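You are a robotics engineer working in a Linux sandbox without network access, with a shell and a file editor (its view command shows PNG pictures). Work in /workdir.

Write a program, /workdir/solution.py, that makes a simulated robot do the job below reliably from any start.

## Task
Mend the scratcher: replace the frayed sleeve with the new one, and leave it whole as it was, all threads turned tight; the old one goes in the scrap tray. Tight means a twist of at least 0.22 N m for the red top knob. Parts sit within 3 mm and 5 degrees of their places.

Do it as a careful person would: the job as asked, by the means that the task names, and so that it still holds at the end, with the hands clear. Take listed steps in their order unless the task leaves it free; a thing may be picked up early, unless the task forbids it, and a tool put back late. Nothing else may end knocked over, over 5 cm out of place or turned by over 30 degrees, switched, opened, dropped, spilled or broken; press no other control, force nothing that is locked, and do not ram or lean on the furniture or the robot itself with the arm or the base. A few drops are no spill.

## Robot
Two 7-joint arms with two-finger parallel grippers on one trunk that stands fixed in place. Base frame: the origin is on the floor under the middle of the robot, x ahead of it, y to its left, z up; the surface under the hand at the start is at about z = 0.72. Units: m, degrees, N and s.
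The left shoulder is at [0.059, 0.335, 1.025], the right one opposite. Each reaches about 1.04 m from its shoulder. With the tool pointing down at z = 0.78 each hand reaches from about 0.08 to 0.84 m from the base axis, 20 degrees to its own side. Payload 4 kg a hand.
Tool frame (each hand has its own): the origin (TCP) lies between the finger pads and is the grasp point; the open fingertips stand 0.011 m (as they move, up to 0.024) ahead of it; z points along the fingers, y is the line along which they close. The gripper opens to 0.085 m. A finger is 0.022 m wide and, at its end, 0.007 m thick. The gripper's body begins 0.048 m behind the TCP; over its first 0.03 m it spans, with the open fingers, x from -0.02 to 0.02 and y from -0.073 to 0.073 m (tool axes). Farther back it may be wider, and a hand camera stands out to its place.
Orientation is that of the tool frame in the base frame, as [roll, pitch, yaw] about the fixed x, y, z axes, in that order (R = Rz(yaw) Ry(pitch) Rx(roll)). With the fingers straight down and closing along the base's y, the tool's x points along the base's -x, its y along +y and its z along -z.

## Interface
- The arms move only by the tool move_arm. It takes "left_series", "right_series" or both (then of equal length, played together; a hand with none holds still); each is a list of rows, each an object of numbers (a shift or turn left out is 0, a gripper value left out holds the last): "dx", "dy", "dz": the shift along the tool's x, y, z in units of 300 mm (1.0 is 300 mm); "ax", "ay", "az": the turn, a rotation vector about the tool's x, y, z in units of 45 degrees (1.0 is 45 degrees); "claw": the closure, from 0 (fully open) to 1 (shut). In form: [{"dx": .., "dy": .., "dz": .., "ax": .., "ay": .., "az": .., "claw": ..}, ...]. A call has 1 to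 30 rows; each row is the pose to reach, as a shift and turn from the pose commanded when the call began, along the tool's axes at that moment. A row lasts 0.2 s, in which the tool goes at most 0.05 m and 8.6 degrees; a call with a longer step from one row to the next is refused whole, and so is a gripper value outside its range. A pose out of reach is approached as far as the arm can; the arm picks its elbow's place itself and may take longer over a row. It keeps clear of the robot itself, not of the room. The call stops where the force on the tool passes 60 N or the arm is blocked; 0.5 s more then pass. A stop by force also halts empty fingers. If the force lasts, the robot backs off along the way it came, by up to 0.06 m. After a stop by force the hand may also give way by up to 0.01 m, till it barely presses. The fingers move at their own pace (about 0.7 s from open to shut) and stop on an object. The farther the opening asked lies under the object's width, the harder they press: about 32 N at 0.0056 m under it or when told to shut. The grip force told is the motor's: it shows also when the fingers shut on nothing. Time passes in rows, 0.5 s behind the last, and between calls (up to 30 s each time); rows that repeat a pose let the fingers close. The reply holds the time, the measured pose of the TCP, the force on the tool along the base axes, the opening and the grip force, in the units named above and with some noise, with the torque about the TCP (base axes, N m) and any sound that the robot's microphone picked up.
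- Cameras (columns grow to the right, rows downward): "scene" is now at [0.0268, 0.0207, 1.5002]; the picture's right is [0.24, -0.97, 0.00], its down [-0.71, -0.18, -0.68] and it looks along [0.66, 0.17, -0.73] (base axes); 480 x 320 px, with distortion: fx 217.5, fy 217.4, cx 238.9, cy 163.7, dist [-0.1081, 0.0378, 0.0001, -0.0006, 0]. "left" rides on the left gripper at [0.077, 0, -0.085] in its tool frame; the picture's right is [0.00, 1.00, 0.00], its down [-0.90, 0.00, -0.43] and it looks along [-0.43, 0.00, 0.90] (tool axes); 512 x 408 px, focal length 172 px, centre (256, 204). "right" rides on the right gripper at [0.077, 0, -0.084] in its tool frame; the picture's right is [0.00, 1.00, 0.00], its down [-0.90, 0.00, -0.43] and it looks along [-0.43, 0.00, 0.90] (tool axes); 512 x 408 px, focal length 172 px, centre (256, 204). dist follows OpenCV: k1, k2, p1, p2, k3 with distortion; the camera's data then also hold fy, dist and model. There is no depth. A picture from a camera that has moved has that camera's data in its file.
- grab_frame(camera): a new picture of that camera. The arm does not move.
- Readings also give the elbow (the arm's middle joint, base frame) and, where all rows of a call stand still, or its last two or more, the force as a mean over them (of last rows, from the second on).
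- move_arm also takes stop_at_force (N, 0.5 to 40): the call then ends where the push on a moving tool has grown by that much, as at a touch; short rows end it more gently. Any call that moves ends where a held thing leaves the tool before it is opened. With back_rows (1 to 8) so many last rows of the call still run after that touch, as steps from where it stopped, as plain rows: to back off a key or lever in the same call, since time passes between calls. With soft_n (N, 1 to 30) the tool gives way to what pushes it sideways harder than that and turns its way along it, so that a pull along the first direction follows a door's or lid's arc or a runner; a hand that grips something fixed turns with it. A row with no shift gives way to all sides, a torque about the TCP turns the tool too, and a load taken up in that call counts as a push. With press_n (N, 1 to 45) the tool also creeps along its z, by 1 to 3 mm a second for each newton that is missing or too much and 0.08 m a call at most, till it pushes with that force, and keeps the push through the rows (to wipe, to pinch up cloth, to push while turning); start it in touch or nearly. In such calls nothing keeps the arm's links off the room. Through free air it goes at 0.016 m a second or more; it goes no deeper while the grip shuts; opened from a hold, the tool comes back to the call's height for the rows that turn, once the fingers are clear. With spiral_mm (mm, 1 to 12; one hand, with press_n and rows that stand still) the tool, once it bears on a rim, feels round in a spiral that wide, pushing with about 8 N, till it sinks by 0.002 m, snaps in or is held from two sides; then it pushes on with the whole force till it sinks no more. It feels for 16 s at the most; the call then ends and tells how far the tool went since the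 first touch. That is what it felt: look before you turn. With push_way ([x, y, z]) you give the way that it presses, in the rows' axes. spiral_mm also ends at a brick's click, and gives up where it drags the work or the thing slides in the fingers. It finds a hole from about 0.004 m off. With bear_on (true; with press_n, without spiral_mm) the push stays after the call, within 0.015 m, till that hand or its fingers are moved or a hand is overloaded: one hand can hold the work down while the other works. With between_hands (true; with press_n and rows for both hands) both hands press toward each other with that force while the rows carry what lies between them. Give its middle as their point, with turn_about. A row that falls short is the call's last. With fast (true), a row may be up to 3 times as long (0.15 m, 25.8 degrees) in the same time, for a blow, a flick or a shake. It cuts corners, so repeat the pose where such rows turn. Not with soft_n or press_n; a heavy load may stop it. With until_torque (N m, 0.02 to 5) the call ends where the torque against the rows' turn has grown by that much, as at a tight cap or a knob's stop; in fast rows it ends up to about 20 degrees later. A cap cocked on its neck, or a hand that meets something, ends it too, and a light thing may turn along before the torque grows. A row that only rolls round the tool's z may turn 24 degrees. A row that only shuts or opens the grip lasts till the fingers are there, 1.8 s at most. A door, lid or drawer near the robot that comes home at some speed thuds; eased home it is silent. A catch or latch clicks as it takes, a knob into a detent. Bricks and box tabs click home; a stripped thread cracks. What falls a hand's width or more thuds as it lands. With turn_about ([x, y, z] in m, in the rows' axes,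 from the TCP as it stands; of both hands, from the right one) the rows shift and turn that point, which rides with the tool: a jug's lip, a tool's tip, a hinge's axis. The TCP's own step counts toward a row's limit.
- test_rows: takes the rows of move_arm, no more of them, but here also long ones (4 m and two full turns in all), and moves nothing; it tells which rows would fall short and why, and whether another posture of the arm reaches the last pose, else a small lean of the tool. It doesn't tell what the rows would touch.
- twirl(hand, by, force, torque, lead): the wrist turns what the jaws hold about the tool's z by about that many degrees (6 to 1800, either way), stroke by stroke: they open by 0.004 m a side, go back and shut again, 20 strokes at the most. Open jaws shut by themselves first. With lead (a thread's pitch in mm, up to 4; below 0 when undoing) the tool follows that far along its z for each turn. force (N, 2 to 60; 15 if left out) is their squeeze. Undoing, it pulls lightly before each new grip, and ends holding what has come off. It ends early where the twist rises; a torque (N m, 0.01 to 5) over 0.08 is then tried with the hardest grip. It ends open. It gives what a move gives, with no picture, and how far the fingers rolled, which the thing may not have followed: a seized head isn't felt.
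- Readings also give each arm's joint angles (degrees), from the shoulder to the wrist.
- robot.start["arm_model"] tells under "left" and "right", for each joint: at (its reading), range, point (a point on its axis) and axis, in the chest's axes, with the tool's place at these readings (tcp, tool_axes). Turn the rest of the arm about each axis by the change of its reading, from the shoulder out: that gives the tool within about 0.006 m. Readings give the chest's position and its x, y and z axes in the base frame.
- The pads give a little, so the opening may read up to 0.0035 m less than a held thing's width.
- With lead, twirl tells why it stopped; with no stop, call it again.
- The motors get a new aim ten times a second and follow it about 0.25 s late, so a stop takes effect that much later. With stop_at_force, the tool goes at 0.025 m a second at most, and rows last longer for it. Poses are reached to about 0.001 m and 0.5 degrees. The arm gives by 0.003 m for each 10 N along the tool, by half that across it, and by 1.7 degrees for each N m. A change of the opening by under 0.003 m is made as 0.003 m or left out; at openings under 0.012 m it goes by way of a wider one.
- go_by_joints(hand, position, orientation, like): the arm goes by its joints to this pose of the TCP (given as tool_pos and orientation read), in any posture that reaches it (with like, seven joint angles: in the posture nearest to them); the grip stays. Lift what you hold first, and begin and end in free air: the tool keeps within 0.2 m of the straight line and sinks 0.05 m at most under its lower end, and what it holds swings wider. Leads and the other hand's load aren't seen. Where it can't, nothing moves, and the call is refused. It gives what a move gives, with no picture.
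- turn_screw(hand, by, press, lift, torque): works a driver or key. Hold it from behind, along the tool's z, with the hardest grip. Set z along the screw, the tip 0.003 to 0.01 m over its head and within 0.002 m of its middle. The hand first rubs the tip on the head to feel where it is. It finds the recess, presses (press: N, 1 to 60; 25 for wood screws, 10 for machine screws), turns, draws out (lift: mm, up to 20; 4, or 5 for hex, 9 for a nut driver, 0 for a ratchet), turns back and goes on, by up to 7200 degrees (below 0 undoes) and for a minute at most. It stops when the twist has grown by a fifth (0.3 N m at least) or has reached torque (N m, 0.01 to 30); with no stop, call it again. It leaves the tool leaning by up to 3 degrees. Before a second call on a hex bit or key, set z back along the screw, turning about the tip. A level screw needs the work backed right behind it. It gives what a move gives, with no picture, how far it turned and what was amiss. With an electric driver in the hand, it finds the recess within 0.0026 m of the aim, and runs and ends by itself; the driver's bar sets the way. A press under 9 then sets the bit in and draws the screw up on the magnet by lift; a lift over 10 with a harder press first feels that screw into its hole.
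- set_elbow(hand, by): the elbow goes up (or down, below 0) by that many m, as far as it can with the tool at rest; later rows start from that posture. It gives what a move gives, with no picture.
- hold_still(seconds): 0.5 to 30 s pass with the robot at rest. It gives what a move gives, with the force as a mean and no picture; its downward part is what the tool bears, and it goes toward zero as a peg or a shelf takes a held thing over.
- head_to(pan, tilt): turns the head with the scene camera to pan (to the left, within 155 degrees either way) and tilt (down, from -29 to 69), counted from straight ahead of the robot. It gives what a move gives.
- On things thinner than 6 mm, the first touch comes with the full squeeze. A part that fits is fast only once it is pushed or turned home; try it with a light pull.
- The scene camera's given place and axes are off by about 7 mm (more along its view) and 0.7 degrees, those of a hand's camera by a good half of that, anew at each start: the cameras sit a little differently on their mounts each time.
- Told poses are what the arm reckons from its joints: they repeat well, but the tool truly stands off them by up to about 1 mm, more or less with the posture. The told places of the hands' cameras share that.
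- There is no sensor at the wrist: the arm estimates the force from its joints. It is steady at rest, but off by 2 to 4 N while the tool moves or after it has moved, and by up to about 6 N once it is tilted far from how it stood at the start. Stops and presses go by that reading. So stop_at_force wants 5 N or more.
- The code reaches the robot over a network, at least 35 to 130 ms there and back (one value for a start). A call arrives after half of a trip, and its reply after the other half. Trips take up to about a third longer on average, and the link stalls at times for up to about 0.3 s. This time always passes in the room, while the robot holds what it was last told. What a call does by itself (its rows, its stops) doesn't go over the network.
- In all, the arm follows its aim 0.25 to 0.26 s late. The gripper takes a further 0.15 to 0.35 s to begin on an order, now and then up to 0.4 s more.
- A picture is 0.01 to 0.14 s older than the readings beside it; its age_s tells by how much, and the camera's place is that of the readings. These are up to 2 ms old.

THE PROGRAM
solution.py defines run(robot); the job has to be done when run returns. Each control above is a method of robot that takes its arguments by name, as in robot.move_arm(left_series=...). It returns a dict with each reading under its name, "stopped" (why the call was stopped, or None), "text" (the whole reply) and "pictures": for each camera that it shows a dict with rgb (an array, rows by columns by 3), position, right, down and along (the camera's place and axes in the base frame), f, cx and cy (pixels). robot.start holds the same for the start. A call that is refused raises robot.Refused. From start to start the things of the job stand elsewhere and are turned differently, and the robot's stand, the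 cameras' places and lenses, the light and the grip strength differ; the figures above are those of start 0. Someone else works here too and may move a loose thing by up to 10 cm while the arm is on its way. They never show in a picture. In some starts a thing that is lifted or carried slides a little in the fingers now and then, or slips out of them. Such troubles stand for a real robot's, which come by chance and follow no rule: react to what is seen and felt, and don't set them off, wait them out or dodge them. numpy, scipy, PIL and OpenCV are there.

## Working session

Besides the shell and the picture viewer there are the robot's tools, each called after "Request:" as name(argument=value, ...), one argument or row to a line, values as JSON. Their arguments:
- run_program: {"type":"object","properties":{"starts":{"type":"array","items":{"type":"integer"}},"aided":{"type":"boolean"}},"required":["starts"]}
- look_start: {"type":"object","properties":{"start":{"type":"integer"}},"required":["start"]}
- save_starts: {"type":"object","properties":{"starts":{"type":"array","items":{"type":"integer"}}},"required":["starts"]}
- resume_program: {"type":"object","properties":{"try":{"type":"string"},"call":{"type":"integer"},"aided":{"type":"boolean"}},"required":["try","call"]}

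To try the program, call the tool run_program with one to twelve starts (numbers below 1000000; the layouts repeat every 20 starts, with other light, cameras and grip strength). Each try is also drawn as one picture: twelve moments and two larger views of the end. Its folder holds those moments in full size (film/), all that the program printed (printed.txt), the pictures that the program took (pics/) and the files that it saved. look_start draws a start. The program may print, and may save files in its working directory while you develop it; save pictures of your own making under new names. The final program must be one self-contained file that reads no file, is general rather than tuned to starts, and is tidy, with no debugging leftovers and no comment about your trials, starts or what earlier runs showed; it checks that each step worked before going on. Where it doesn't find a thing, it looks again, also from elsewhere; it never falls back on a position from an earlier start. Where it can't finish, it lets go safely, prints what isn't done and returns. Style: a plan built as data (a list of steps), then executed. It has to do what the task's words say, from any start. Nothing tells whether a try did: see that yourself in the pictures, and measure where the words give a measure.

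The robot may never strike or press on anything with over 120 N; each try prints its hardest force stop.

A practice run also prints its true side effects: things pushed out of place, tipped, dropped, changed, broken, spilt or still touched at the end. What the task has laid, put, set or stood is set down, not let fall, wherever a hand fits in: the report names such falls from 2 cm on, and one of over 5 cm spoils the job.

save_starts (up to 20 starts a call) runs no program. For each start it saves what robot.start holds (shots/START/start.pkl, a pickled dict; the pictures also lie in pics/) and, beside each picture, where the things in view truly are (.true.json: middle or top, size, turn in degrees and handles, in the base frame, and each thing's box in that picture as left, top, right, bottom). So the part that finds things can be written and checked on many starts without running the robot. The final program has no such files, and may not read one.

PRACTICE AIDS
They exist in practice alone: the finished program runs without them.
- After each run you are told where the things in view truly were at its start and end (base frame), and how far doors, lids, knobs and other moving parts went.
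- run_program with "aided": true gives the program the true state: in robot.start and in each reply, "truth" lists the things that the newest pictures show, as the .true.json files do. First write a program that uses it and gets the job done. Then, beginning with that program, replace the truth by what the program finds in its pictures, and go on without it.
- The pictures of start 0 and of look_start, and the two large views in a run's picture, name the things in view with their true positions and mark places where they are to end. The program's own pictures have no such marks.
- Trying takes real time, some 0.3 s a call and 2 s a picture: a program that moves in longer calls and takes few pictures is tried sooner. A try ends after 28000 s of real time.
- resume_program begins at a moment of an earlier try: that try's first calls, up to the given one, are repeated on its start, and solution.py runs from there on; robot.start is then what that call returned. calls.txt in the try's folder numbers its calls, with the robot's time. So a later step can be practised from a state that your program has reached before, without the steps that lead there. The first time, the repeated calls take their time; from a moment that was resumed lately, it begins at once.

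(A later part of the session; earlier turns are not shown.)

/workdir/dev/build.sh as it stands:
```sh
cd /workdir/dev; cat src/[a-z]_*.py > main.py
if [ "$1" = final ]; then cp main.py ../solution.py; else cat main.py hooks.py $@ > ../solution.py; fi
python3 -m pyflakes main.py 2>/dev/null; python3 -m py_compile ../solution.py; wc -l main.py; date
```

Request:
run_program(
  starts=[6,10,11,13,14,15,21,23],
  aided=true,
)

```text
start 6: the program ran to its end; ended at 412 s after 203 calls; force stops 0; side effects: none; picture: runs/022_start6/film.png
truly, at the start (base frame, m): scratcher base middle [0.555, -0.111, 0.822], turned -101.0 degrees; new sleeve middle [0.757, 0.017, 0.759], turned 32.0 degrees; wooden collar middle [0.555, -0.111, 0.827], turned -101.0 degrees; blue sleeve middle [0.555, -0.111, 0.873], turned -101.0 degrees; red top knob middle [0.555, -0.111, 0.932], turned -101.0 degrees; frayed sleeve middle [0.555, -0.111, 0.781], turned -101.0 degrees; claw scrap top [0.69, 0.41, 0.724], turned -90.0 degrees
truly, at the end (base frame, m): scratcher base middle [0.555, -0.112, 0.822], turned -101.0 degrees; new sleeve middle [0.757, -0.043, 0.748], turned -18.0 degrees; wooden collar middle [0.46, -0.289, 0.727], turned -94.0 degrees; blue sleeve middle [0.422, 0.073, 0.748], turned 14.0 degrees; red top knob middle [0.599, -0.33, 0.74], turned -121.0 degrees; frayed sleeve middle [0.61, 0.144, 0.748], turned 52.0 degrees; claw scrap top [0.69, 0.41, 0.724], turned -90.0 degrees; scrap tray middle [0.69, 0.41, 0.737], turned -90.0 degrees
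[102]   the right arm did not get there: the pose is out of reach
[103]   the right arm did not get there: the pose is out of reach
[104]   the right arm did not get there: the pose is out of reach
[105]   the right arm did not get there: the pose is out of reach
[106]   the right arm did not get there: the pose is out of reach
[107]   the right arm did not get there: the pose is out of reach
[108]   the right arm did not get there: the pose is out of reach
[109]   the right arm did not get there: the pose is out of reach
[113]   the new sleeve is not where it was
[119]   the right arm did not get there: the pose is out of reach
[121]   the right arm did not get there: the pose is out of reach

start 10: the program ran to its end; ended at 512 s after 219 calls; force stops 0; side effects: claw new on the floor; picture: runs/022_start10/film.png
truly, at the start (base frame, m): scratcher base middle [0.618, 0.13, 0.822], turned -110.0 degrees; new sleeve middle [0.695, -0.127, 0.759], turned 23.0 degrees; wooden collar middle [0.618, 0.13, 0.827], turned -110.0 degrees; blue sleeve middle [0.618, 0.13, 0.873], turned -110.0 degrees; red top knob middle [0.618, 0.13, 0.932], turned -110.0 degrees; frayed sleeve middle [0.618, 0.13, 0.781], turned -110.0 degrees; claw scrap top [0.69, 0.41, 0.724], turned -90.0 degrees
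truly, at the end (base frame, m): scratcher base middle [0.619, 0.13, 0.822], turned -109.0 degrees; new sleeve middle [0.654, 0.079, 0.028], turned -137.0 degrees; wooden collar middle [0.419, 0.131, 0.727], turned -118.0 degrees; blue sleeve middle [0.499, 0.342, 0.748], turned -177.0 degrees; red top knob middle [0.58, -0.07, 0.74], turned -122.0 degrees; frayed sleeve middle [0.46, -0.008, 0.748], turned -173.0 degrees; claw scrap top [0.69, 0.41, 0.724], turned -90.0 degrees; scrap tray middle [0.69, 0.41, 0.737], turned -90.0 degrees
[94]   the new sleeve slipped out of the right hand
[114]   the right arm did not get there: the pose is out of reach
[115]   the right arm did not get there: the pose is out of reach
[116]   the right arm did not get there: the pose is out of reach
[117]   the right arm did not get there: the pose is out of reach
[118]   the right arm did not get there: the pose is out of reach
[119]   the right arm did not get there: the pose is out of reach
[120]   the right arm did not get there: the pose is out of reach
[121]   the right arm did not get there: the pose is out of reach
[125]   the new sleeve is not where it was
[137]   the new sleeve is not where it was

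start 11: the program ran to its end; ended at 410 s after 197 calls; force stops 0; side effects: none; picture: runs/022_start11/film.png
truly, at the start (base frame, m): scratcher base middle [0.568, -0.001, 0.822], turned -112.0 degrees; new sleeve middle [0.515, -0.267, 0.759], turned -67.0 degrees; wooden collar middle [0.568, -0.001, 0.827], turned -112.0 degrees; blue sleeve middle [0.568, -0.001, 0.873], turned -112.0 degrees; red top knob middle [0.568, -0.001, 0.932], turned -112.0 degrees; frayed sleeve middle [0.568, -0.001, 0.781], turned -112.0 degrees; claw scrap top [0.59, 0.36, 0.724], turned -90.0 degrees
truly, at the end (base frame, m): scratcher base middle [0.568, -0.001, 0.822], turned -112.0 degrees; new sleeve middle [0.403, -0.178, 0.748], turned 19.0 degrees; wooden collar middle [0.68, -0.209, 0.727], turned -137.0 degrees; blue sleeve middle [0.401, 0.047, 0.748], turned -157.0 degrees; red top knob middle [0.539, -0.211, 0.74], turned -118.0 degrees; frayed sleeve middle [0.728, -0.094, 0.748], turned -56.0 degrees; claw scrap top [0.59, 0.36, 0.724], turned -90.0 degrees; scrap tray middle [0.59, 0.36, 0.737], turned -90.0 degrees
[147]   the right arm did not get there: the pose is out of reach
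[148]   the right arm did not get there: the pose is out of reach
[149]   the right arm did not get there: the pose is out of reach
[150]   the right arm did not get there: the pose is out of reach
[151]   the right arm did not get there: the pose is out of reach
[152]   the right arm did not get there: the pose is out of reach
[152]   no hand gets at the frayed sleeve
[153]   the right arm did not get there: the pose is out of reach
[154]   the right arm did not get there: the pose is out of reach
[155]   the right arm did not get there: the pose is out of reach
[156]   the right arm did not get there: the pose is out of reach
[158]   no hand gets at the frayed sleeve
[159]   no hand gets at the frayed sleeve
[160]   no hand gets at the frayed sleeve
[162]   the right arm did not get there: the pose is out of reach

start 13: the program ran to its end; ended at 465 s after 216 calls; force stops 0; side effects: none; picture: runs/022_start13/film.png
truly, at the start (base frame, m): scratcher base middle [0.419, -0.061, 0.822], turned -87.0 degrees; new sleeve middle [0.46, -0.343, 0.759], turned -13.0 degrees; wooden collar middle [0.419, -0.061, 0.827], turned -87.0 degrees; blue sleeve middle [0.419, -0.061, 0.873], turned -87.0 degrees; red top knob middle [0.419, -0.061, 0.932], turned -87.0 degrees; frayed sleeve middle [0.419, -0.061, 0.781], turned -87.0 degrees; claw scrap top [0.49, 0.36, 0.724], turned -90.0 degrees; leaflet middle [0.702, 0.294, 0.853], turned -83.0 degrees; scrap tray middle [0.49, 0.36, 0.737], turned -90.0 degrees
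truly, at the end (base frame, m): scratcher base middle [0.42, -0.062, 0.822], turned -86.0 degrees; new sleeve middle [0.318, 0.14, 0.748], turned 42.0 degrees; wooden collar middle [0.6, -0.229, 0.727], turned -119.0 degrees; blue sleeve middle [0.392, -0.409, 0.748], turned -165.0 degrees; red top knob middle [0.439, -0.25, 0.74], turned -97.0 degrees; frayed sleeve middle [0.584, 0.024, 0.747], turned 175.0 degrees; claw scrap top [0.49, 0.36, 0.724], turned -90.0 degrees; scrap tray middle [0.49, 0.36, 0.737], turned -90.0 degrees; leaflet middle [0.702, 0.294, 0.853], turned -83.0 degrees
[98]   the new sleeve slipped out of the right hand
[129]   the blue sleeve slipped out of the right hand

start 14: the program ran to its end; ended at 477 s after 223 calls; force stops 0; side effects: none; picture: runs/022_start14/film.png
truly, at the start (base frame, m): scratcher base middle [0.522, 0.073, 0.822], turned -101.0 degrees; new sleeve middle [0.631, -0.199, 0.759], turned -71.0 degrees; wooden collar middle [0.522, 0.073, 0.827], turned -101.0 degrees; blue sleeve middle [0.522, 0.073, 0.873], turned -101.0 degrees; red top knob middle [0.522, 0.073, 0.932], turned -101.0 degrees; frayed sleeve middle [0.522, 0.073, 0.781], turned -101.0 degrees; claw scrap top [0.59, 0.41, 0.724], turned -90.0 degrees
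truly, at the end (base frame, m): scratcher base middle [0.522, 0.073, 0.822], turned -101.0 degrees; new sleeve middle [0.566, -0.156, 0.747], turned 15.0 degrees; wooden collar middle [0.441, 0.291, 0.727], turned -88.0 degrees; blue sleeve middle [0.42, -0.132, 0.747], turned 153.0 degrees; red top knob middle [0.56, 0.252, 0.74], turned -79.0 degrees; frayed sleeve middle [0.701, -0.026, 0.748], turned -174.0 degrees; claw scrap top [0.59, 0.41, 0.724], turned -90.0 degrees; scrap tray middle [0.59, 0.41, 0.737], turned -90.0 degrees
[94]   the right arm did not get there: stopped in row 19 (right hand): the force on the tool changed by as much as was asked; the commanded pose now lies on the row's line, as far along as the tool got
[152]   the frayed sleeve slipped out of the left hand
[171]   the left arm did not get there: the pose is out of reach
[172]   the left arm did not get there: the pose is out of reach
[173]   the left arm did not get there: the pose is out of reach
[174]   the left arm did not get there: the pose is out of reach
[175]   the left arm did not get there: the pose is out of reach
[176]   the left arm did not get there: the pose is out of reach
[176]   no hand gets at the frayed sleeve
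[177]   the left arm did not get there: the pose is out of reach
[178]   the left arm did not get there: the pose is out of reach
[179]   the left arm did not get there: the pose is out of reach
[180]   the left arm did not get there: the pose is out of reach
[182]   no hand gets at the frayed sleeve
[183]   no hand gets at the frayed sleeve
[185]   the left arm did not get there: the pose is out of reach

start 15: the program ran to its end; ended at 419 s after 199 calls; force stops 0; side effects: none; picture: runs/022_start15/film.png
truly, at the start (base frame, m): scratcher base middle [0.529, -0.207, 0.822], turned -120.0 degrees; new sleeve middle [0.647, -0.495, 0.759], turned 70.0 degrees; wooden collar middle [0.529, -0.207, 0.827], turned -120.0 degrees; blue sleeve middle [0.529, -0.207, 0.873], turned -120.0 degrees; red top knob middle [0.529, -0.207, 0.932], turned -120.0 degrees; frayed sleeve middle [0.529, -0.207, 0.781], turned -120.0 degrees; claw scrap top [0.64, 0.26, 0.724], turned -90.0 degrees
truly, at the end (base frame, m): scratcher base middle [0.529, -0.208, 0.822], turned -119.0 degrees; new sleeve middle [0.441, -0.435, 0.748], turned 170.0 degrees; wooden collar middle [0.48, 0.071, 0.727], turned -117.0 degrees; blue sleeve middle [0.653, -0.053, 0.748], turned 140.0 degrees; red top knob middle [0.599, -0.429, 0.74], turned -152.0 degrees; frayed sleeve middle [0.78, -0.159, 0.748], turned 120.0 degrees; claw scrap top [0.64, 0.26, 0.724], turned -90.0 degrees; scrap tray middle [0.64, 0.26, 0.737], turned -90.0 degrees
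[112]   the right arm did not get there: the pose is out of reach
[113]   the right arm did not get there: the pose is out of reach
[116]   the right arm did not get there: the pose is out of reach
[149]   the right arm did not get there: the pose is out of reach
[150]   the right arm did not get there: the pose is out of reach
[151]   the right arm did not get there: the pose is out of reach
[152]   the right arm did not get there: the pose is out of reach
[153]   the right arm did not get there: the pose is out of reach
[154]   the right arm did not get there: the pose is out of reach
[154]   no hand gets at the frayed sleeve
[155]   the right arm did not get there: the pose is out of reach
[156]   the right arm did not get there: the pose is out of reach
[157]   the right arm did not get there: the pose is out of reach
[158]   the right arm did not get there: the pose is out of reach
[160]   no hand gets at the frayed sleeve
[161]   no hand gets at the frayed sleeve
[162]   no hand gets at the frayed sleeve
[164]   the right arm did not get there: the pose is out of reach

start 21: the program ran to its end; ended at 418 s after 181 calls; force stops 0; side effects: none; picture: runs/022_start21/film.png
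truly, at the start (base frame, m): scratcher base middle [0.586, -0.154, 0.822], turned -93.0 degrees; new sleeve middle [0.77, -0.335, 0.759], turned -7.0 degrees; wooden collar middle [0.586, -0.154, 0.827], turned -93.0 degrees; blue sleeve middle [0.586, -0.154, 0.873], turned -93.0 degrees; red top knob middle [0.586, -0.154, 0.932], turned -93.0 degrees; frayed sleeve middle [0.586, -0.154, 0.781], turned -93.0 degrees; claw scrap top [0.59, 0.31, 0.724], turned -90.0 degrees
truly, at the end (base frame, m): scratcher base middle [0.586, -0.154, 0.822], turned -93.0 degrees; new sleeve middle [0.501, 0.048, 0.748], turned -30.0 degrees; wooden collar middle [0.399, -0.11, 0.727], turned -85.0 degrees; blue sleeve middle [0.722, -0.37, 0.748], turned -81.0 degrees; red top knob middle [0.581, -0.371, 0.74], turned -115.0 degrees; frayed sleeve middle [0.44, -0.352, 0.748], turned 15.0 degrees; claw scrap top [0.59, 0.31, 0.724], turned -90.0 degrees; scrap tray middle [0.59, 0.31, 0.737], turned -90.0 degrees
[113]   the right arm did not get there: the pose is out of reach
[114]   the right arm did not get there: the pose is out of reach

start 23: the program ran to its end; ended at 434 s after 210 calls; force stops 0; side effects: none; picture: runs/022_start23/film.png
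truly, at the start (base frame, m): scratcher base middle [0.552, -0.104, 0.822], turned -76.0 degrees; new sleeve middle [0.8, -0.128, 0.759], turned 134.0 degrees; wooden collar middle [0.552, -0.104, 0.827], turned -76.0 degrees; blue sleeve middle [0.552, -0.104, 0.873], turned -76.0 degrees; red top knob middle [0.552, -0.104, 0.932], turned -76.0 degrees; frayed sleeve middle [0.552, -0.104, 0.781], turned -76.0 degrees; claw scrap top [0.64, 0.36, 0.724], turned -90.0 degrees
truly, at the end (base frame, m): scratcher base middle [0.552, -0.104, 0.822], turned -76.0 degrees; new sleeve middle [0.739, -0.27, 0.748], turned 152.0 degrees; wooden collar middle [0.479, -0.311, 0.727], turned -77.0 degrees; blue sleeve middle [0.714, -0.04, 0.748], turned -20.0 degrees; red top knob middle [0.6, -0.29, 0.74], turned -98.0 degrees; frayed sleeve middle [0.56, -0.412, 0.747], turned -22.0 degrees; claw scrap top [0.64, 0.36, 0.724], turned -90.0 degrees; scrap tray middle [0.64, 0.36, 0.737], turned -90.0 degrees
[108]   the right arm did not get there: the pose is out of reach
[109]   the right arm did not get there: the pose is out of reach
[110]   the right arm did not get there: the pose is out of reach
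[111]   the right arm did not get there: the pose is out of reach
[127]   the right arm did not get there: the pose is out of reach
[128]   the right arm did not get there: the pose is out of reach
[129]   the right arm did not get there: the pose is out of reach
[130]   the right arm did not get there: the pose is out of reach
[131]   the right arm did not get there: the pose is out of reach
[132]   the right arm did not get there: the pose is out of reach
[133]   the right arm did not get there: the pose is out of reach
[134]   the right arm did not get there: the pose is out of reach
[135]   the right arm did not get there: the pose is out of reach
[136]   the right arm did not get there: the pose is out of reach
[139]   the right arm did not get there: the pose is out of reach
[143]   the blue sleeve is not where it was
```

```bash
cd /workdir && sh dev/build.sh && wc -l dev/src/* && cat dev/src/a_head.py dev/src/b_vision.py
```

```text
1660 main.py
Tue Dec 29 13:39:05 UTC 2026
  128 dev/src/a_head.py
  409 dev/src/b_vision.py
  229 dev/src/c_arm.py
  246 dev/src/d_scene.py
  648 dev/src/e_job.py
 1660 total
"""Mend the scratcher: swap its frayed sleeve for the new one and screw the knob tight again.

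The head camera maps the table; the hand cameras, calibrated on the red knob, measure each
part just before it is taken and again in the fingers. PLAN, at the end, lists the steps.
Lengths are in metres and angles in degrees, in the robot's base frame.
"""
from dataclasses import dataclass, field

import cv2
import numpy as np
from scipy.optimize import least_squares
from scipy.spatial.transform import Rotation

UP = np.array([0.0, 0.0, 1.0])

# Sizes and heights of the things of the job.
TABLE = 0.72
PLATE_HALF, PLATE_TOP = 0.11, TABLE + 0.022
POST_TOP, STUD_TOP = TABLE + 0.192, TABLE + 0.204
POST_RADIUS, STUD_RADIUS, BORE, BEVEL = 0.008, 0.004, 0.0085, 0.0023
FLAT_RADIUS = 0.0187
TRAY_HALF, TRAY_FLOOR, TRAY_RIM = (0.075, 0.065), TABLE + 0.004, TABLE + 0.035
PITCH, THREAD_TURNS, TIGHT = 0.00125, 6.4, 0.22


@dataclass(eq=False)
class Part:
    """A loose part of the scratcher. The knob's centre is that of its ball."""
    name: str
    colour: str
    radius: float
    below: float  # from the centre to the underside
    above: float  # from the centre to the top
    seat: float  # height of the centre on the post
    place: str = 'post'  # 'post', 'table', 'hand', 'tray' or 'unknown'
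    centre: np.ndarray = None
    axis: np.ndarray = field(default_factory=UP.copy)

    @property
    def is_ball(self):
        return self.colour == 'red'

    @property
    def is_thin(self):
        return self.above < 0.01

    def depth(self, axis):
        """How far the part reaches below its centre when its axis points this way."""
        lean = np.radians(lean_of(axis))
        if self.is_ball:
            return self.radius if lean > 0.7 else self.below * np.cos(lean) + FLAT_RADIUS * np.sin(lean)
        return self.below * abs(np.cos(lean)) + self.radius * np.sin(lean)


@dataclass
class Sighting:
    centre: np.ndarray
    axis: np.ndarray
    score: float


def best_of(sightings):
    return max(filter(None, sightings), key=lambda sighting: sighting.score, default=None)


def make_parts():
    return {
        'knob': Part('red knob', 'red', 0.024, 0.015, 0.024, POST_TOP + 0.015),
        'blue': Part('blue sleeve', 'blue', 0.028, 0.039, 0.039, PLATE_TOP + 0.131),
        'collar': Part('wooden collar', 'wood', 0.0297, 0.007, 0.007, PLATE_TOP + 0.085),
        'frayed': Part('frayed sleeve', 'brown', 0.028, 0.039, 0.039, PLATE_TOP + 0.039),
        'new': Part('new sleeve', 'beige', 0.028, 0.039, 0.039, PLATE_TOP + 0.039, 'unknown'),
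    }


class Trouble(Exception):
    """A step did not work out; it may be tried again."""


# ---------------------------------------------------------------- geometry

def norm(vectors):
    return np.linalg.norm(vectors, axis=-1)


def unit(vectors):
    return vectors / np.maximum(norm(vectors), 1e-12)[..., None]


def at_height(point, z):
    return np.array([point[0], point[1], z])


def level(heading):
    """The horizontal unit vector with this heading (or one for each of several)."""
    angle = np.radians(heading)
    return np.stack([np.cos(angle), np.sin(angle), np.zeros_like(angle)], axis=-1)


def heading_of(vector):
    return np.degrees(np.arctan2(vector[1], vector[0]))


def wrap(angle):
    return (angle + 180) % 360 - 180


def lean_of(axis):
    return np.degrees(np.arccos(np.clip(axis[2], -1, 1)))


def turn_between(start, end):
    """The shortest rotation that takes one unit vector to another."""
    about = np.cross(start, end) + [1e-9, 0, 0]
    return Rotation.from_rotvec(unit(about) * np.arctan2(norm(about), start @ end))


def attitude(heading, tilt, roll=0.0):
    """The tool pointing down, tilted towards the heading; with no roll its camera is on top."""
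    angles = np.stack(np.broadcast_arrays(heading, 180 - tilt, 180 + roll), axis=-1)
    return Rotation.from_euler('ZYZ', angles, degrees=True)


def facing(rotation):
    """The heading of an attitude."""
    return heading_of(rotation.apply([0, 1.0, 0])) + 90


# ---------------------------------------------------------------- pictures

# Round the right half of the gripper in a hand camera's picture: columns from the middle, and rows.
GRIPPER = np.array([(0, 315), (55, 315), (55, 225), (85, 225), (120, 262), (185, 280), (256, 355), (256, 410)])


class View:
    """A picture and its camera's pose.

    `mount` corrects the camera: a shift, a turn, and how much its blur shrinks outlines.
    """

    def __init__(self, picture, mount=np.zeros(7)):
        told = np.array([picture['right'], picture['down'], picture['along']], float)
        self.picture, self.shrink = picture, mount[6]
        self.axes = Rotation.from_rotvec(mount[3:6]).as_matrix() @ told
        self.eye = np.array(picture['position'], float) + mount[:3] @ told
        self.focal = np.array([picture['f'], picture.get('fy', picture['f'])], float)
        self.middle = np.array([picture['cx'], picture['cy']], float) - 0.5
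        self.k1, self.k2 = picture.get('dist', (0.0, 0.0))[:2]

        rgb = picture['rgb'].astype(np.float32)
        red, green, blue = np.moveaxis(np.log(cv2.GaussianBlur(rgb, (0, 0), 0.7) + 12), -1, 0)
        self.tone = np.dstack([red - green, red - blue, green])  # redness, warmth, brightness
        self.wood = self._table_tone()
        mixed = rgb @ np.float32([[0.25, 1, 0], [0.25, -1, 1], [0.25, 0, -1]])
        self.mixed = cv2.GaussianBlur(mixed, (0, 0), 0.6) * np.float32(170 / np.exp(self.wood[2]))
        self.clear = self._unhidden()

    def _table_tone(self):
        """The tone of the wood: of all that lies about the table's middle it is the warmest."""
        tones = Grid(np.array([0.55, 0.0, TABLE]), 0.4, 0.01).read(self, self.tone).reshape(-1, 3)
        tones = tones[(tones[:, 2] > 2) & (tones[:, 0] < 0.65)]
        if len(tones) < 50:
            tones = self.tone.reshape(-1, 3)
        return np.median(tones[tones[:, 1] > np.percentile(tones[:, 1], 92) - 0.3], axis=0)

    def _unhidden(self):
        """Zero on the colourless gripper, which reaches into a hand camera's picture."""
        gripper = np.zeros(self.tone.shape[:2], np.uint8)
        if not self.k1:
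            cv2.fillPoly(gripper, [np.vstack([GRIPPER, GRIPPER[::-1] * [-1, 1]]) + [256, 0]], 1)
        gripper &= (self.colour('grey') > 0.5)
        return 1 - cv2.dilate(cv2.medianBlur(gripper, 5), np.ones((5, 5))).astype(np.float32)

    def _bend(self, flat):
        square = np.minimum(np.sum(flat ** 2, axis=-1, keepdims=True), 3.0)
        return 1 + self.k1 * square + self.k2 * square ** 2

    def pixels(self, points):
        seen = (points - self.eye) @ self.axes.T
        flat = seen[..., :2] / np.maximum(seen[..., 2:], 1e-3)
        return flat * self._bend(flat) * self.focal + self.middle

    def rays(self, pixels):
        flat = bent = (np.asarray(pixels, float) - self.middle) / self.focal
        for _ in range(8):
            flat = bent / self._bend(flat)
        return unit(np.concatenate([flat, np.ones_like(flat[..., :1])], axis=-1)) @ self.axes

    @staticmethod
    def sample(image, pixels, how=cv2.INTER_LINEAR):
        grid = np.clip(pixels, -1e4, 1e4).astype(np.float32)
        return cv2.remap(image, grid if grid.ndim == 3 else grid[None], None, how).reshape(
            grid.shape[:-1] + image.shape[2:])

    def colour(self, name):
        """How well each pixel matches a colour, from 0 to 1, judged against the table's wood."""
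        redness, warmth, light = np.moveaxis(self.tone - self.wood, -1, 0)
        margins = {
            'red': [redness - 0.42],
            'blue': [-warmth - self.wood[1] / 2 - 0.55, -redness - 0.3],
            'green': [-redness - 0.6, warmth - redness + 0.3],
            'grey': [-warmth - 0.29, self.tone[..., 1] + 0.35],
            'wood': [0.35 - abs(redness), 0.5 - abs(warmth)],
            'brown': [0.3 - abs(redness), 0.55 - abs(warmth), -light - 0.3],
            'beige': [0.02 - redness, redness + 0.4, 0.45 - abs(warmth), light + 0.45],
        }[name]
        return np.clip(np.min(margins, axis=0) / 0.2 + 0.5, 0, 1).astype(np.float32)

    def trace(self, points, tangents):
        """An outline's pixels, and the directions along it and across it in the picture."""
        pixels = self.pixels(points)
        along = unit(self.pixels(points + 1e-4 * tangents) - pixels)
        return pixels, along, along[:, ::-1] * [1, -1]

    def strength(self, points, tangents, shifts):
        """For each shift of an outline: how well it lies on edges, from 0 to 1."""
        normal, pixels = self.trace(points, tangents)[2], self.pixels(points + shifts[:, None])
        slope = norm(self.sample(self.mixed, pixels + 0.7 * normal) - self.sample(self.mixed, pixels - 0.7 * normal))
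        return np.mean(slope / (slope + 15), axis=1)

    def edges(self, points, tangents, reach):
        """For points of an outline: the nearby edge's pixel, its normal, and two flags."""
        pixels, along, normal = self.trace(points, tangents)
        steps = np.arange(-round(2 * reach) - 2, round(2 * reach) + 3) / 2
        probes = pixels[:, None] + steps[:, None] * normal[:, None]
        profile = sum(self.sample(self.mixed, probes + side * along[:, None], cv2.INTER_CUBIC)
                      for side in (-1, 0, 1)) / 3
        slope = norm(profile[:, 2:] - profile[:, :-2])
        before, here, after = slope[:, :-2], slope[:, 1:-1], slope[:, 2:]
        peaks = here * (here > before) * (here >= after) * np.exp(-(steps[2:-2] / reach) ** 2)
        pick = np.arange(len(points)), peaks.argmax(axis=1)
        curve = np.minimum(before[pick] - 2 * here[pick] + after[pick], -1e-6)
        shift = steps[2:-2][pick[1]] + 0.25 * (before[pick] - after[pick]) / curve
        found = pixels + np.clip(shift, -reach, reach)[:, None] * normal
        visible = self.sample(self.clear, pixels) > 0.99
        return found, normal, visible, visible & (peaks[pick] > 4) & (self.sample(self.clear, found) > 0.99)


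def anywhere(_points):
    return True


class Grid:
    """A square of cells on a horizontal plane, for looking at a picture as from above."""

    def __init__(self, middle, half, cell):
        ticks = np.arange(-round(half / cell), round(half / cell) + 1) * cell
        self.cell = cell
        self.offsets = np.stack(np.meshgrid(ticks, ticks, [0.0], indexing='ij'), axis=-1)[:, :, 0]
        self.points = self.offsets + middle

    def read(self, view, image):
        return view.sample(image, view.pixels(self.points))

    def best(self, score, within, allowed=anywhere):
        """The highest score no farther than `within` from the middle, and its place."""
        score = np.where((norm(self.offsets) <= within) & allowed(self.points), score, -1.0)
        index = np.unravel_index(score.argmax(), score.shape)
        return score[index], self.points[index]


def correlate(image, kernel):
    return cv2.filter2D(image.astype(np.float32), -1, kernel.astype(np.float32),
                        borderType=cv2.BORDER_CONSTANT)


# ---------------------------------------------------------------- outlines and their fit

CIRCLE = np.arange(0.0, 360.0, 6.0)


def arc(radius, z, angles):
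    return level(angles) * radius + z * UP, level(angles + 90)


def segment(start, end, count):
    return np.linspace(start, end, count), np.tile(unit(end - start), (count, 1))


def joined(pieces):
    return [np.concatenate(column) for column in zip(*pieces)]


def plate_outline(eye):
    """The base plate's silhouette as seen from `eye`, in the plate's own axes."""
    pieces = []
    for side in (0, 90, 180, 270):
        facing = eye @ level(side) > PLATE_HALF
        middle = level(side) * (PLATE_HALF - 0.0005) + UP * (TABLE - PLATE_TOP + 0.001 if facing else -0.0005)
        half = level(side + 90) * (PLATE_HALF - 0.012)
        pieces.append(segment(middle - half, middle + half, 40))
    return joined(pieces)


def cylinder_outline(radius, bottom, top, eye):
    """The rims and sides that an upright cylinder shows to `eye`."""
    pieces = []
    spread = np.degrees(np.arccos(min(1.0, radius / max(norm(eye[:2]), 1e-6))))
    for z, facing in ((top, eye[2] > top), (bottom, eye[2] < bottom)):
        if facing:
            pieces.append(arc(radius, z, CIRCLE))
        elif spread > 10:
            pieces.append(arc(radius, z, heading_of(eye) + np.arange(4 - spread, spread, 6.0)))
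    for side in (-spread, spread) if spread > 10 else ():
        foot = level(heading_of(eye) + side) * radius
        pieces.append(segment(foot + UP * bottom, foot + UP * top, int((top - bottom) * 150) + 3))
    return pieces


def post_outline(eye):
    """The stud, and the rim of the post's end on which it stands."""
    rim = arc(POST_RADIUS, -BEVEL, heading_of(eye) + np.arange(-140, 141, 4.0))
    return joined(cylinder_outline(STUD_RADIUS, 0.0, STUD_TOP - POST_TOP - 0.001, eye) + [rim])


def part_outline(part, eye):
    """The edges that a part shows to `eye`, in the part's own axes."""
    if part.is_ball:
        sine = part.radius / norm(eye)
        facing = turn_between(UP, unit(eye))
        points, tangents = map(facing.apply, arc(part.radius * np.sqrt(1 - sine ** 2), part.radius * sine, CIRCLE))
        kept = points[:, 2] > -part.below
        return points[kept], tangents[kept]
    end = part.above - BEVEL
    pieces = cylinder_outline(part.radius, -end, end, eye)
    if abs(eye[2]) > part.above:
        pieces.append(arc(BORE, end * np.sign(eye[2]), CIRCLE[::2]))
    if part.is_thin and eye[2] > norm(eye[:2]):  # its sharp bevel shows, and its bore's lower end
        pieces += [arc(part.radius - 0.0017, part.above, heading_of(eye) + np.arange(-72, 73, 6.0)),
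                   arc(BORE, -end, heading_of(-eye) + np.arange(-60, 61, 10.0))]
    return joined(pieces)


def fit_outline(view, outline, centre, turn, spread, reaches, frame=Rotation.identity()):
    """Move an outline onto the picture's edges.

    `spread` tells how unsure the three shifts and three turns are, in the axes of `frame`. Returns
    the centre, the rotation and the share of the visible outline that lies on an edge.
    """
    spread = np.array(spread, float) * np.repeat([1, np.pi / 180], 3)

    def pose(x):
        shift, twist = frame.apply((x * spread).reshape(2, 3))
        return centre + shift, Rotation.from_rotvec(twist) * turn

    def misses(x):
        middle, rotation = pose(x)
        return np.sum((view.pixels(middle + rotation.apply(points[good])) - found[good]) * normal[good], axis=1)

    x = np.zeros(6)
    blur = 0.6 + 0.0004 * view.focal[0] / norm(centre - view.eye)  # pixels by which a right edge may be off
    for reach in blur * np.array(reaches):
        middle, rotation = pose(x)
        points, tangents = outline(rotation.inv().apply(view.eye - middle))
        found, normal, visible, good = view.edges(middle + rotation.apply(points), rotation.apply(tangents), reach)
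        if good.sum() < 15:
            return centre, turn, 0.0
        for _ in range(3):
            weight = 1 / np.sqrt(1 + (misses(x) / (0.2 * reach)) ** 2)
            x = least_squares(lambda y: np.concatenate([weight * misses(y), y]), x, method='lm').x
    return (*pose(x), np.sum(abs(misses(x)) < blur) / max(visible.sum(), 0.4 * len(points)))


def fit_part(view, part, centre, axis, spread, reaches=(4, 3, 2, 2), frame=Rotation.identity()):
    centre, turn, share = fit_outline(view, lambda eye: part_outline(part, eye), centre,
                                      turn_between(UP, axis), spread, reaches, frame)
    return centre, turn.apply(UP), share


# ---------------------------------------------------------------- finding things

def find_slab(view, colour, half, middle, within, allowed=anywhere):
    """Rectangles of this colour that stand out from the table, best first: score, centre, heading."""
    margin = 1.42 * max(half) + 0.025
    grid = Grid(middle, within + margin, min(0.005, max(half) / 12))
    clear = grid.read(view, view.clear)
    contrast = grid.read(view, view.colour(colour)) * clear + 0.5 * (1 - clear)
    cells = Grid(np.zeros(3), margin, grid.cell).offsets
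    matches = []
    for heading in np.arange(0, 90, 5.0) if half[0] == half[1] else np.arange(0, 180, 10.0):
        outside = np.maximum(abs(cells @ level(heading)) - half[0], abs(cells @ level(heading + 90)) - half[1])
        inner, outer = (outside < 0) & (outside > -0.02), (outside > 0) & (outside < 0.02)
        score = correlate(contrast, inner / inner.sum() - outer / outer.sum())
        matches.append((*grid.best(score, within, allowed), heading))
    return sorted(matches, key=lambda match: -match[0])


def find_plate(view, near, within):
    """The centre of the base plate's top, where the post stands, and the plate's heading."""
    score, centre, heading = find_slab(view, 'grey', (PLATE_HALF, PLATE_HALF),
                                       at_height(near, PLATE_TOP - 0.008), within)[0]
    centre, turn, share = fit_outline(view, plate_outline, at_height(centre, PLATE_TOP),
                                      Rotation.from_euler('z', heading, degrees=True),
                                      (0.02, 0.02, 0, 0, 0, 8), (8, 5, 3, 2))
    return (centre, heading_of(turn.apply([1.0, 0, 0]))) if score > 0.3 and share > 0.4 else None


def find_tray(view, near, within):
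    """The centre of the scrap tray's floor, and the tray's heading."""
    score, centre, heading = find_slab(view, 'green', TRAY_HALF, at_height(near, TRAY_RIM - 0.005), within)[0]
    return (at_height(centre, TRAY_FLOOR), heading) if score > 0.35 else None


def red_outlines(view):
    """The rays along the outline of each red patch."""
    red = (view.colour('red') > 0.5).astype(np.uint8)
    contours = cv2.findContours(red, cv2.RETR_EXTERNAL, cv2.CHAIN_APPROX_NONE)[0]
    return [view.rays(contour[:, 0]) for contour in contours if cv2.contourArea(contour) > 60]


def find_ball(view, knob, near, within, allowed=anywhere):
    """The red ball nearest to a place, ranged by the size of its outline."""
    balls = []
    for rays in red_outlines(view):
        weight = np.ones(len(rays))
        for _ in range(10):  # the rays that graze a ball form a cone; cuts lie inside it
            cone = np.linalg.lstsq(rays * weight[:, None], weight, rcond=None)[0]
            opening = np.arccos(min(0.999999, 1 / norm(cone)))
            inside = (opening - np.arccos(np.clip(rays @ unit(cone), -1, 1))) / opening
            weight = 1 / (1 + (np.maximum(inside, 0) / 0.03) ** 2)
        centre = view.eye + unit(cone) * knob.radius / np.sin(opening + 0.3 / view.focal[0])
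        if norm(centre - near) > within + 0.15 * norm(centre - view.eye):
            continue
        centre, _, share = fit_part(view, knob, centre, unit(view.eye - centre), (0.02, 0.02, 0.02, 0, 0, 0))
        centre = centre + (centre - view.eye) * view.shrink * norm(centre - view.eye)
        if share > 0.45 and allowed(centre):
            balls.append(Sighting(centre, knob.axis, share))
    return min(balls, key=lambda ball: norm(ball.centre - near), default=None)


def knob_pose(views, knob, near):
    """Centre and axis of the knob, from how its flat cuts its outline and where its hole shows."""
    seen = [(view, ball.centre) for view in views for ball in [find_ball(view, knob, near, 0.025)] if ball]
    if len(seen) < 2:
        return None
    across = [np.eye(3) - np.outer(*[unit(centre - view.eye)] * 2) * 0.98 for view, centre in seen]
    centre = np.linalg.solve(sum(across), sum(flat @ each for flat, (_, each) in zip(across, seen)))
    heights = np.linspace(1, -1, 1500)
    axes = level(137.5 * np.arange(1500)) * np.sqrt(1 - heights ** 2)[:, None] + heights[:, None] * UP
    cost = np.zeros(len(axes))
    for view, _ in seen:
        sight, distance = unit(centre - view.eye), norm(centre - view.eye)
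        sine = knob.radius / distance
        normals = turn_between(UP, sight).apply(level(np.arange(0, 360, 10.0)) * np.sqrt(1 - sine ** 2) - UP * sine)
        rays = min(red_outlines(view), key=lambda each: norm(unit(each.mean(axis=0)) - sight))
        cut = -np.max(rays @ normals.T, axis=0) * distance
        cut -= np.percentile(cut, 35)
        facing = -axes @ normals.T
        rim = knob.below * facing + FLAT_RADIUS * np.sqrt(np.maximum(1 - facing ** 2, 0))
        expected = np.where(facing > knob.below / knob.radius, knob.radius - rim, 0)
        visible = view.sample(view.clear, view.pixels(centre + normals * knob.radius)) > 0.99
        cost += np.mean(np.log1p(((cut - expected) / 0.0012) ** 2) * visible, axis=1)
        red = view.sample(view.tone[..., 0] + view.tone[..., 2], view.pixels(centre - axes * knob.below))
        dark = np.clip((np.median(red) - red - 0.25) / 0.5, 0, 1)
        cost += (0.35 - dark) * np.clip(axes @ sight - 0.3, 0, 0.3)
    return Sighting(centre, axes[cost.argmin()], -cost.min() / len(seen))


def edge_directions(view, grid):
    """Edge directions on the grid as complex numbers of doubled angle, up to 1 in size."""
    image = grid.read(view, view.mixed)
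    along_x, along_y = np.gradient(cv2.GaussianBlur(image, (0, 0), 0.6), axis=(0, 1))
    doubled = np.sum((along_x + 1j * along_y) ** 2, axis=-1)
    return doubled / (abs(doubled) + 12) * grid.read(view, view.clear)


def find_standing(view, part, near, within, allowed=anywhere):
    """A sleeve or collar that stands upright at the height of `near`, by the rings of its top."""
    distance = norm(view.eye - near - UP * part.above)
    grid = Grid(near + UP * part.above, within + 0.04, np.clip(distance / 180, 0.001, 0.0022))
    directions = edge_directions(view, grid)
    cells = Grid(np.zeros(3), 0.035, grid.cell).offsets
    radius, radial = norm(cells), np.exp(2j * np.arctan2(cells[..., 1], cells[..., 0]))
    bands = [np.exp(-((radius - size) / (0.8 * grid.cell)) ** 2) for size in (part.radius, BORE)]
    kernel = radial * sum(band / band.sum() for band in bands) / 2
    rings = correlate(directions.real, kernel.real) + correlate(directions.imag, kernel.imag)
    face = (radius > BORE + 0.003) & (radius < part.radius - 0.003)
    colour = correlate(grid.read(view, view.colour('blue' if part.colour == 'blue' else 'wood')), face / face.sum())
    score, top = grid.best(rings * np.minimum(1, 2 * colour), within, allowed)
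    centre, _, share = fit_part(view, part, top - UP * part.above, UP, (0.004, 0.004, 0.0003, 0, 0, 0), (3, 2, 2))
    least = 0.11 if part.place == 'post' and not part.is_thin else 0.2  # the post hides much of a sleeve's top
    return Sighting(centre, UP, score * share) if score * share > least else None


def find_held(view, part, centre, axis, tool):
    """A sleeve or collar between the pads, where it can only slide and pivot."""
    shifts = tool.apply(Grid(np.zeros(3), 0.016, 0.0008).offsets.reshape(-1, 3)[:, [0, 2, 1]])
    matches = []
    for pivot in np.arange(-24, 25, 2.0):
        turn = Rotation.from_rotvec(tool.apply([0, pivot, 0]), degrees=True) * turn_between(UP, axis)
        points, tangents = map(turn.apply, part_outline(part, turn.inv().apply(view.eye - centre)))
        strength = view.strength(centre + points, tangents, shifts) - 3 * norm(shifts) - 0.002 * abs(pivot)
        matches.append((strength.max(), centre + shifts[strength.argmax()], turn.apply(UP)))
    _, centre, axis = max(matches, key=lambda match: match[0])
    found = Sighting(*fit_part(view, part, centre, axis, (0.002, 0.001, 0.002, 0.5, 2, 0.5), (1.5, 1.5), tool))
    return found if found.score > 0.5 else None


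def find_stud(view, near):
    """The middle of the post's upper end."""
    near, shifts = at_height(near, POST_TOP), Grid(np.zeros(3), 0.009, 0.0005).offsets.reshape(-1, 3)
    points, tangents = post_outline(view.eye - near)
    centre = near + shifts[view.strength(near + points, tangents, shifts).argmax()]
    centre, _, share = fit_outline(view, post_outline, centre, Rotation.identity(), (0.001, 0.001, 0, 0, 0, 0), (1.5,))
    return Sighting(centre, UP, share) if share > 0.5 else None


def find_lying(view, part, near, within, allowed=anywhere):
    """A sleeve that lies on its side with its axis at about the height of `near`."""
    matches = find_slab(view, part.colour, (part.above, part.radius), near, within, allowed)
    fits = [Sighting(*fit_part(view, part, centre, level(heading), (0.006, 0.006, 0.003, 4, 4, 15), (6, 4, 3, 2, 2)))
            for score, centre, heading in matches[:5] if score > 0.2]
    return max((fit for fit in fits if fit.score > 0.4), key=lambda fit: fit.score, default=None)


def fit_mount(sightings, height):
    """A hand camera's corrections from (view, centre of the ball as seen) pairs.

    Also returns the ball's centre, and the worst disagreement that is left among the views.
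    """
    def misses(x):
        rows = []
        for view, seen in sightings:
            local = view.axes @ (seen - view.eye)
            miss = Rotation.from_rotvec(x[3:6]).apply(view.axes @ (x[7:] - view.eye) - x[:3])
            miss -= local * (1 + x[6] * norm(local))
            rows.append(miss - 0.6 * (miss @ unit(local)) * unit(local))  # the range counts for less
        return np.array(rows)

    def costs(x):
        return np.concatenate([misses(x).ravel() / 0.0004, x[:3] / 0.004, x[3:6] / 0.007,
                               [x[6] / 0.15, (x[9] - height) / 0.0007]])

    x = least_squares(costs, np.concatenate([np.zeros(7), sightings[0][1]]), method='lm').x
    return x[:7], x[7:], norm(misses(x)).max()
```

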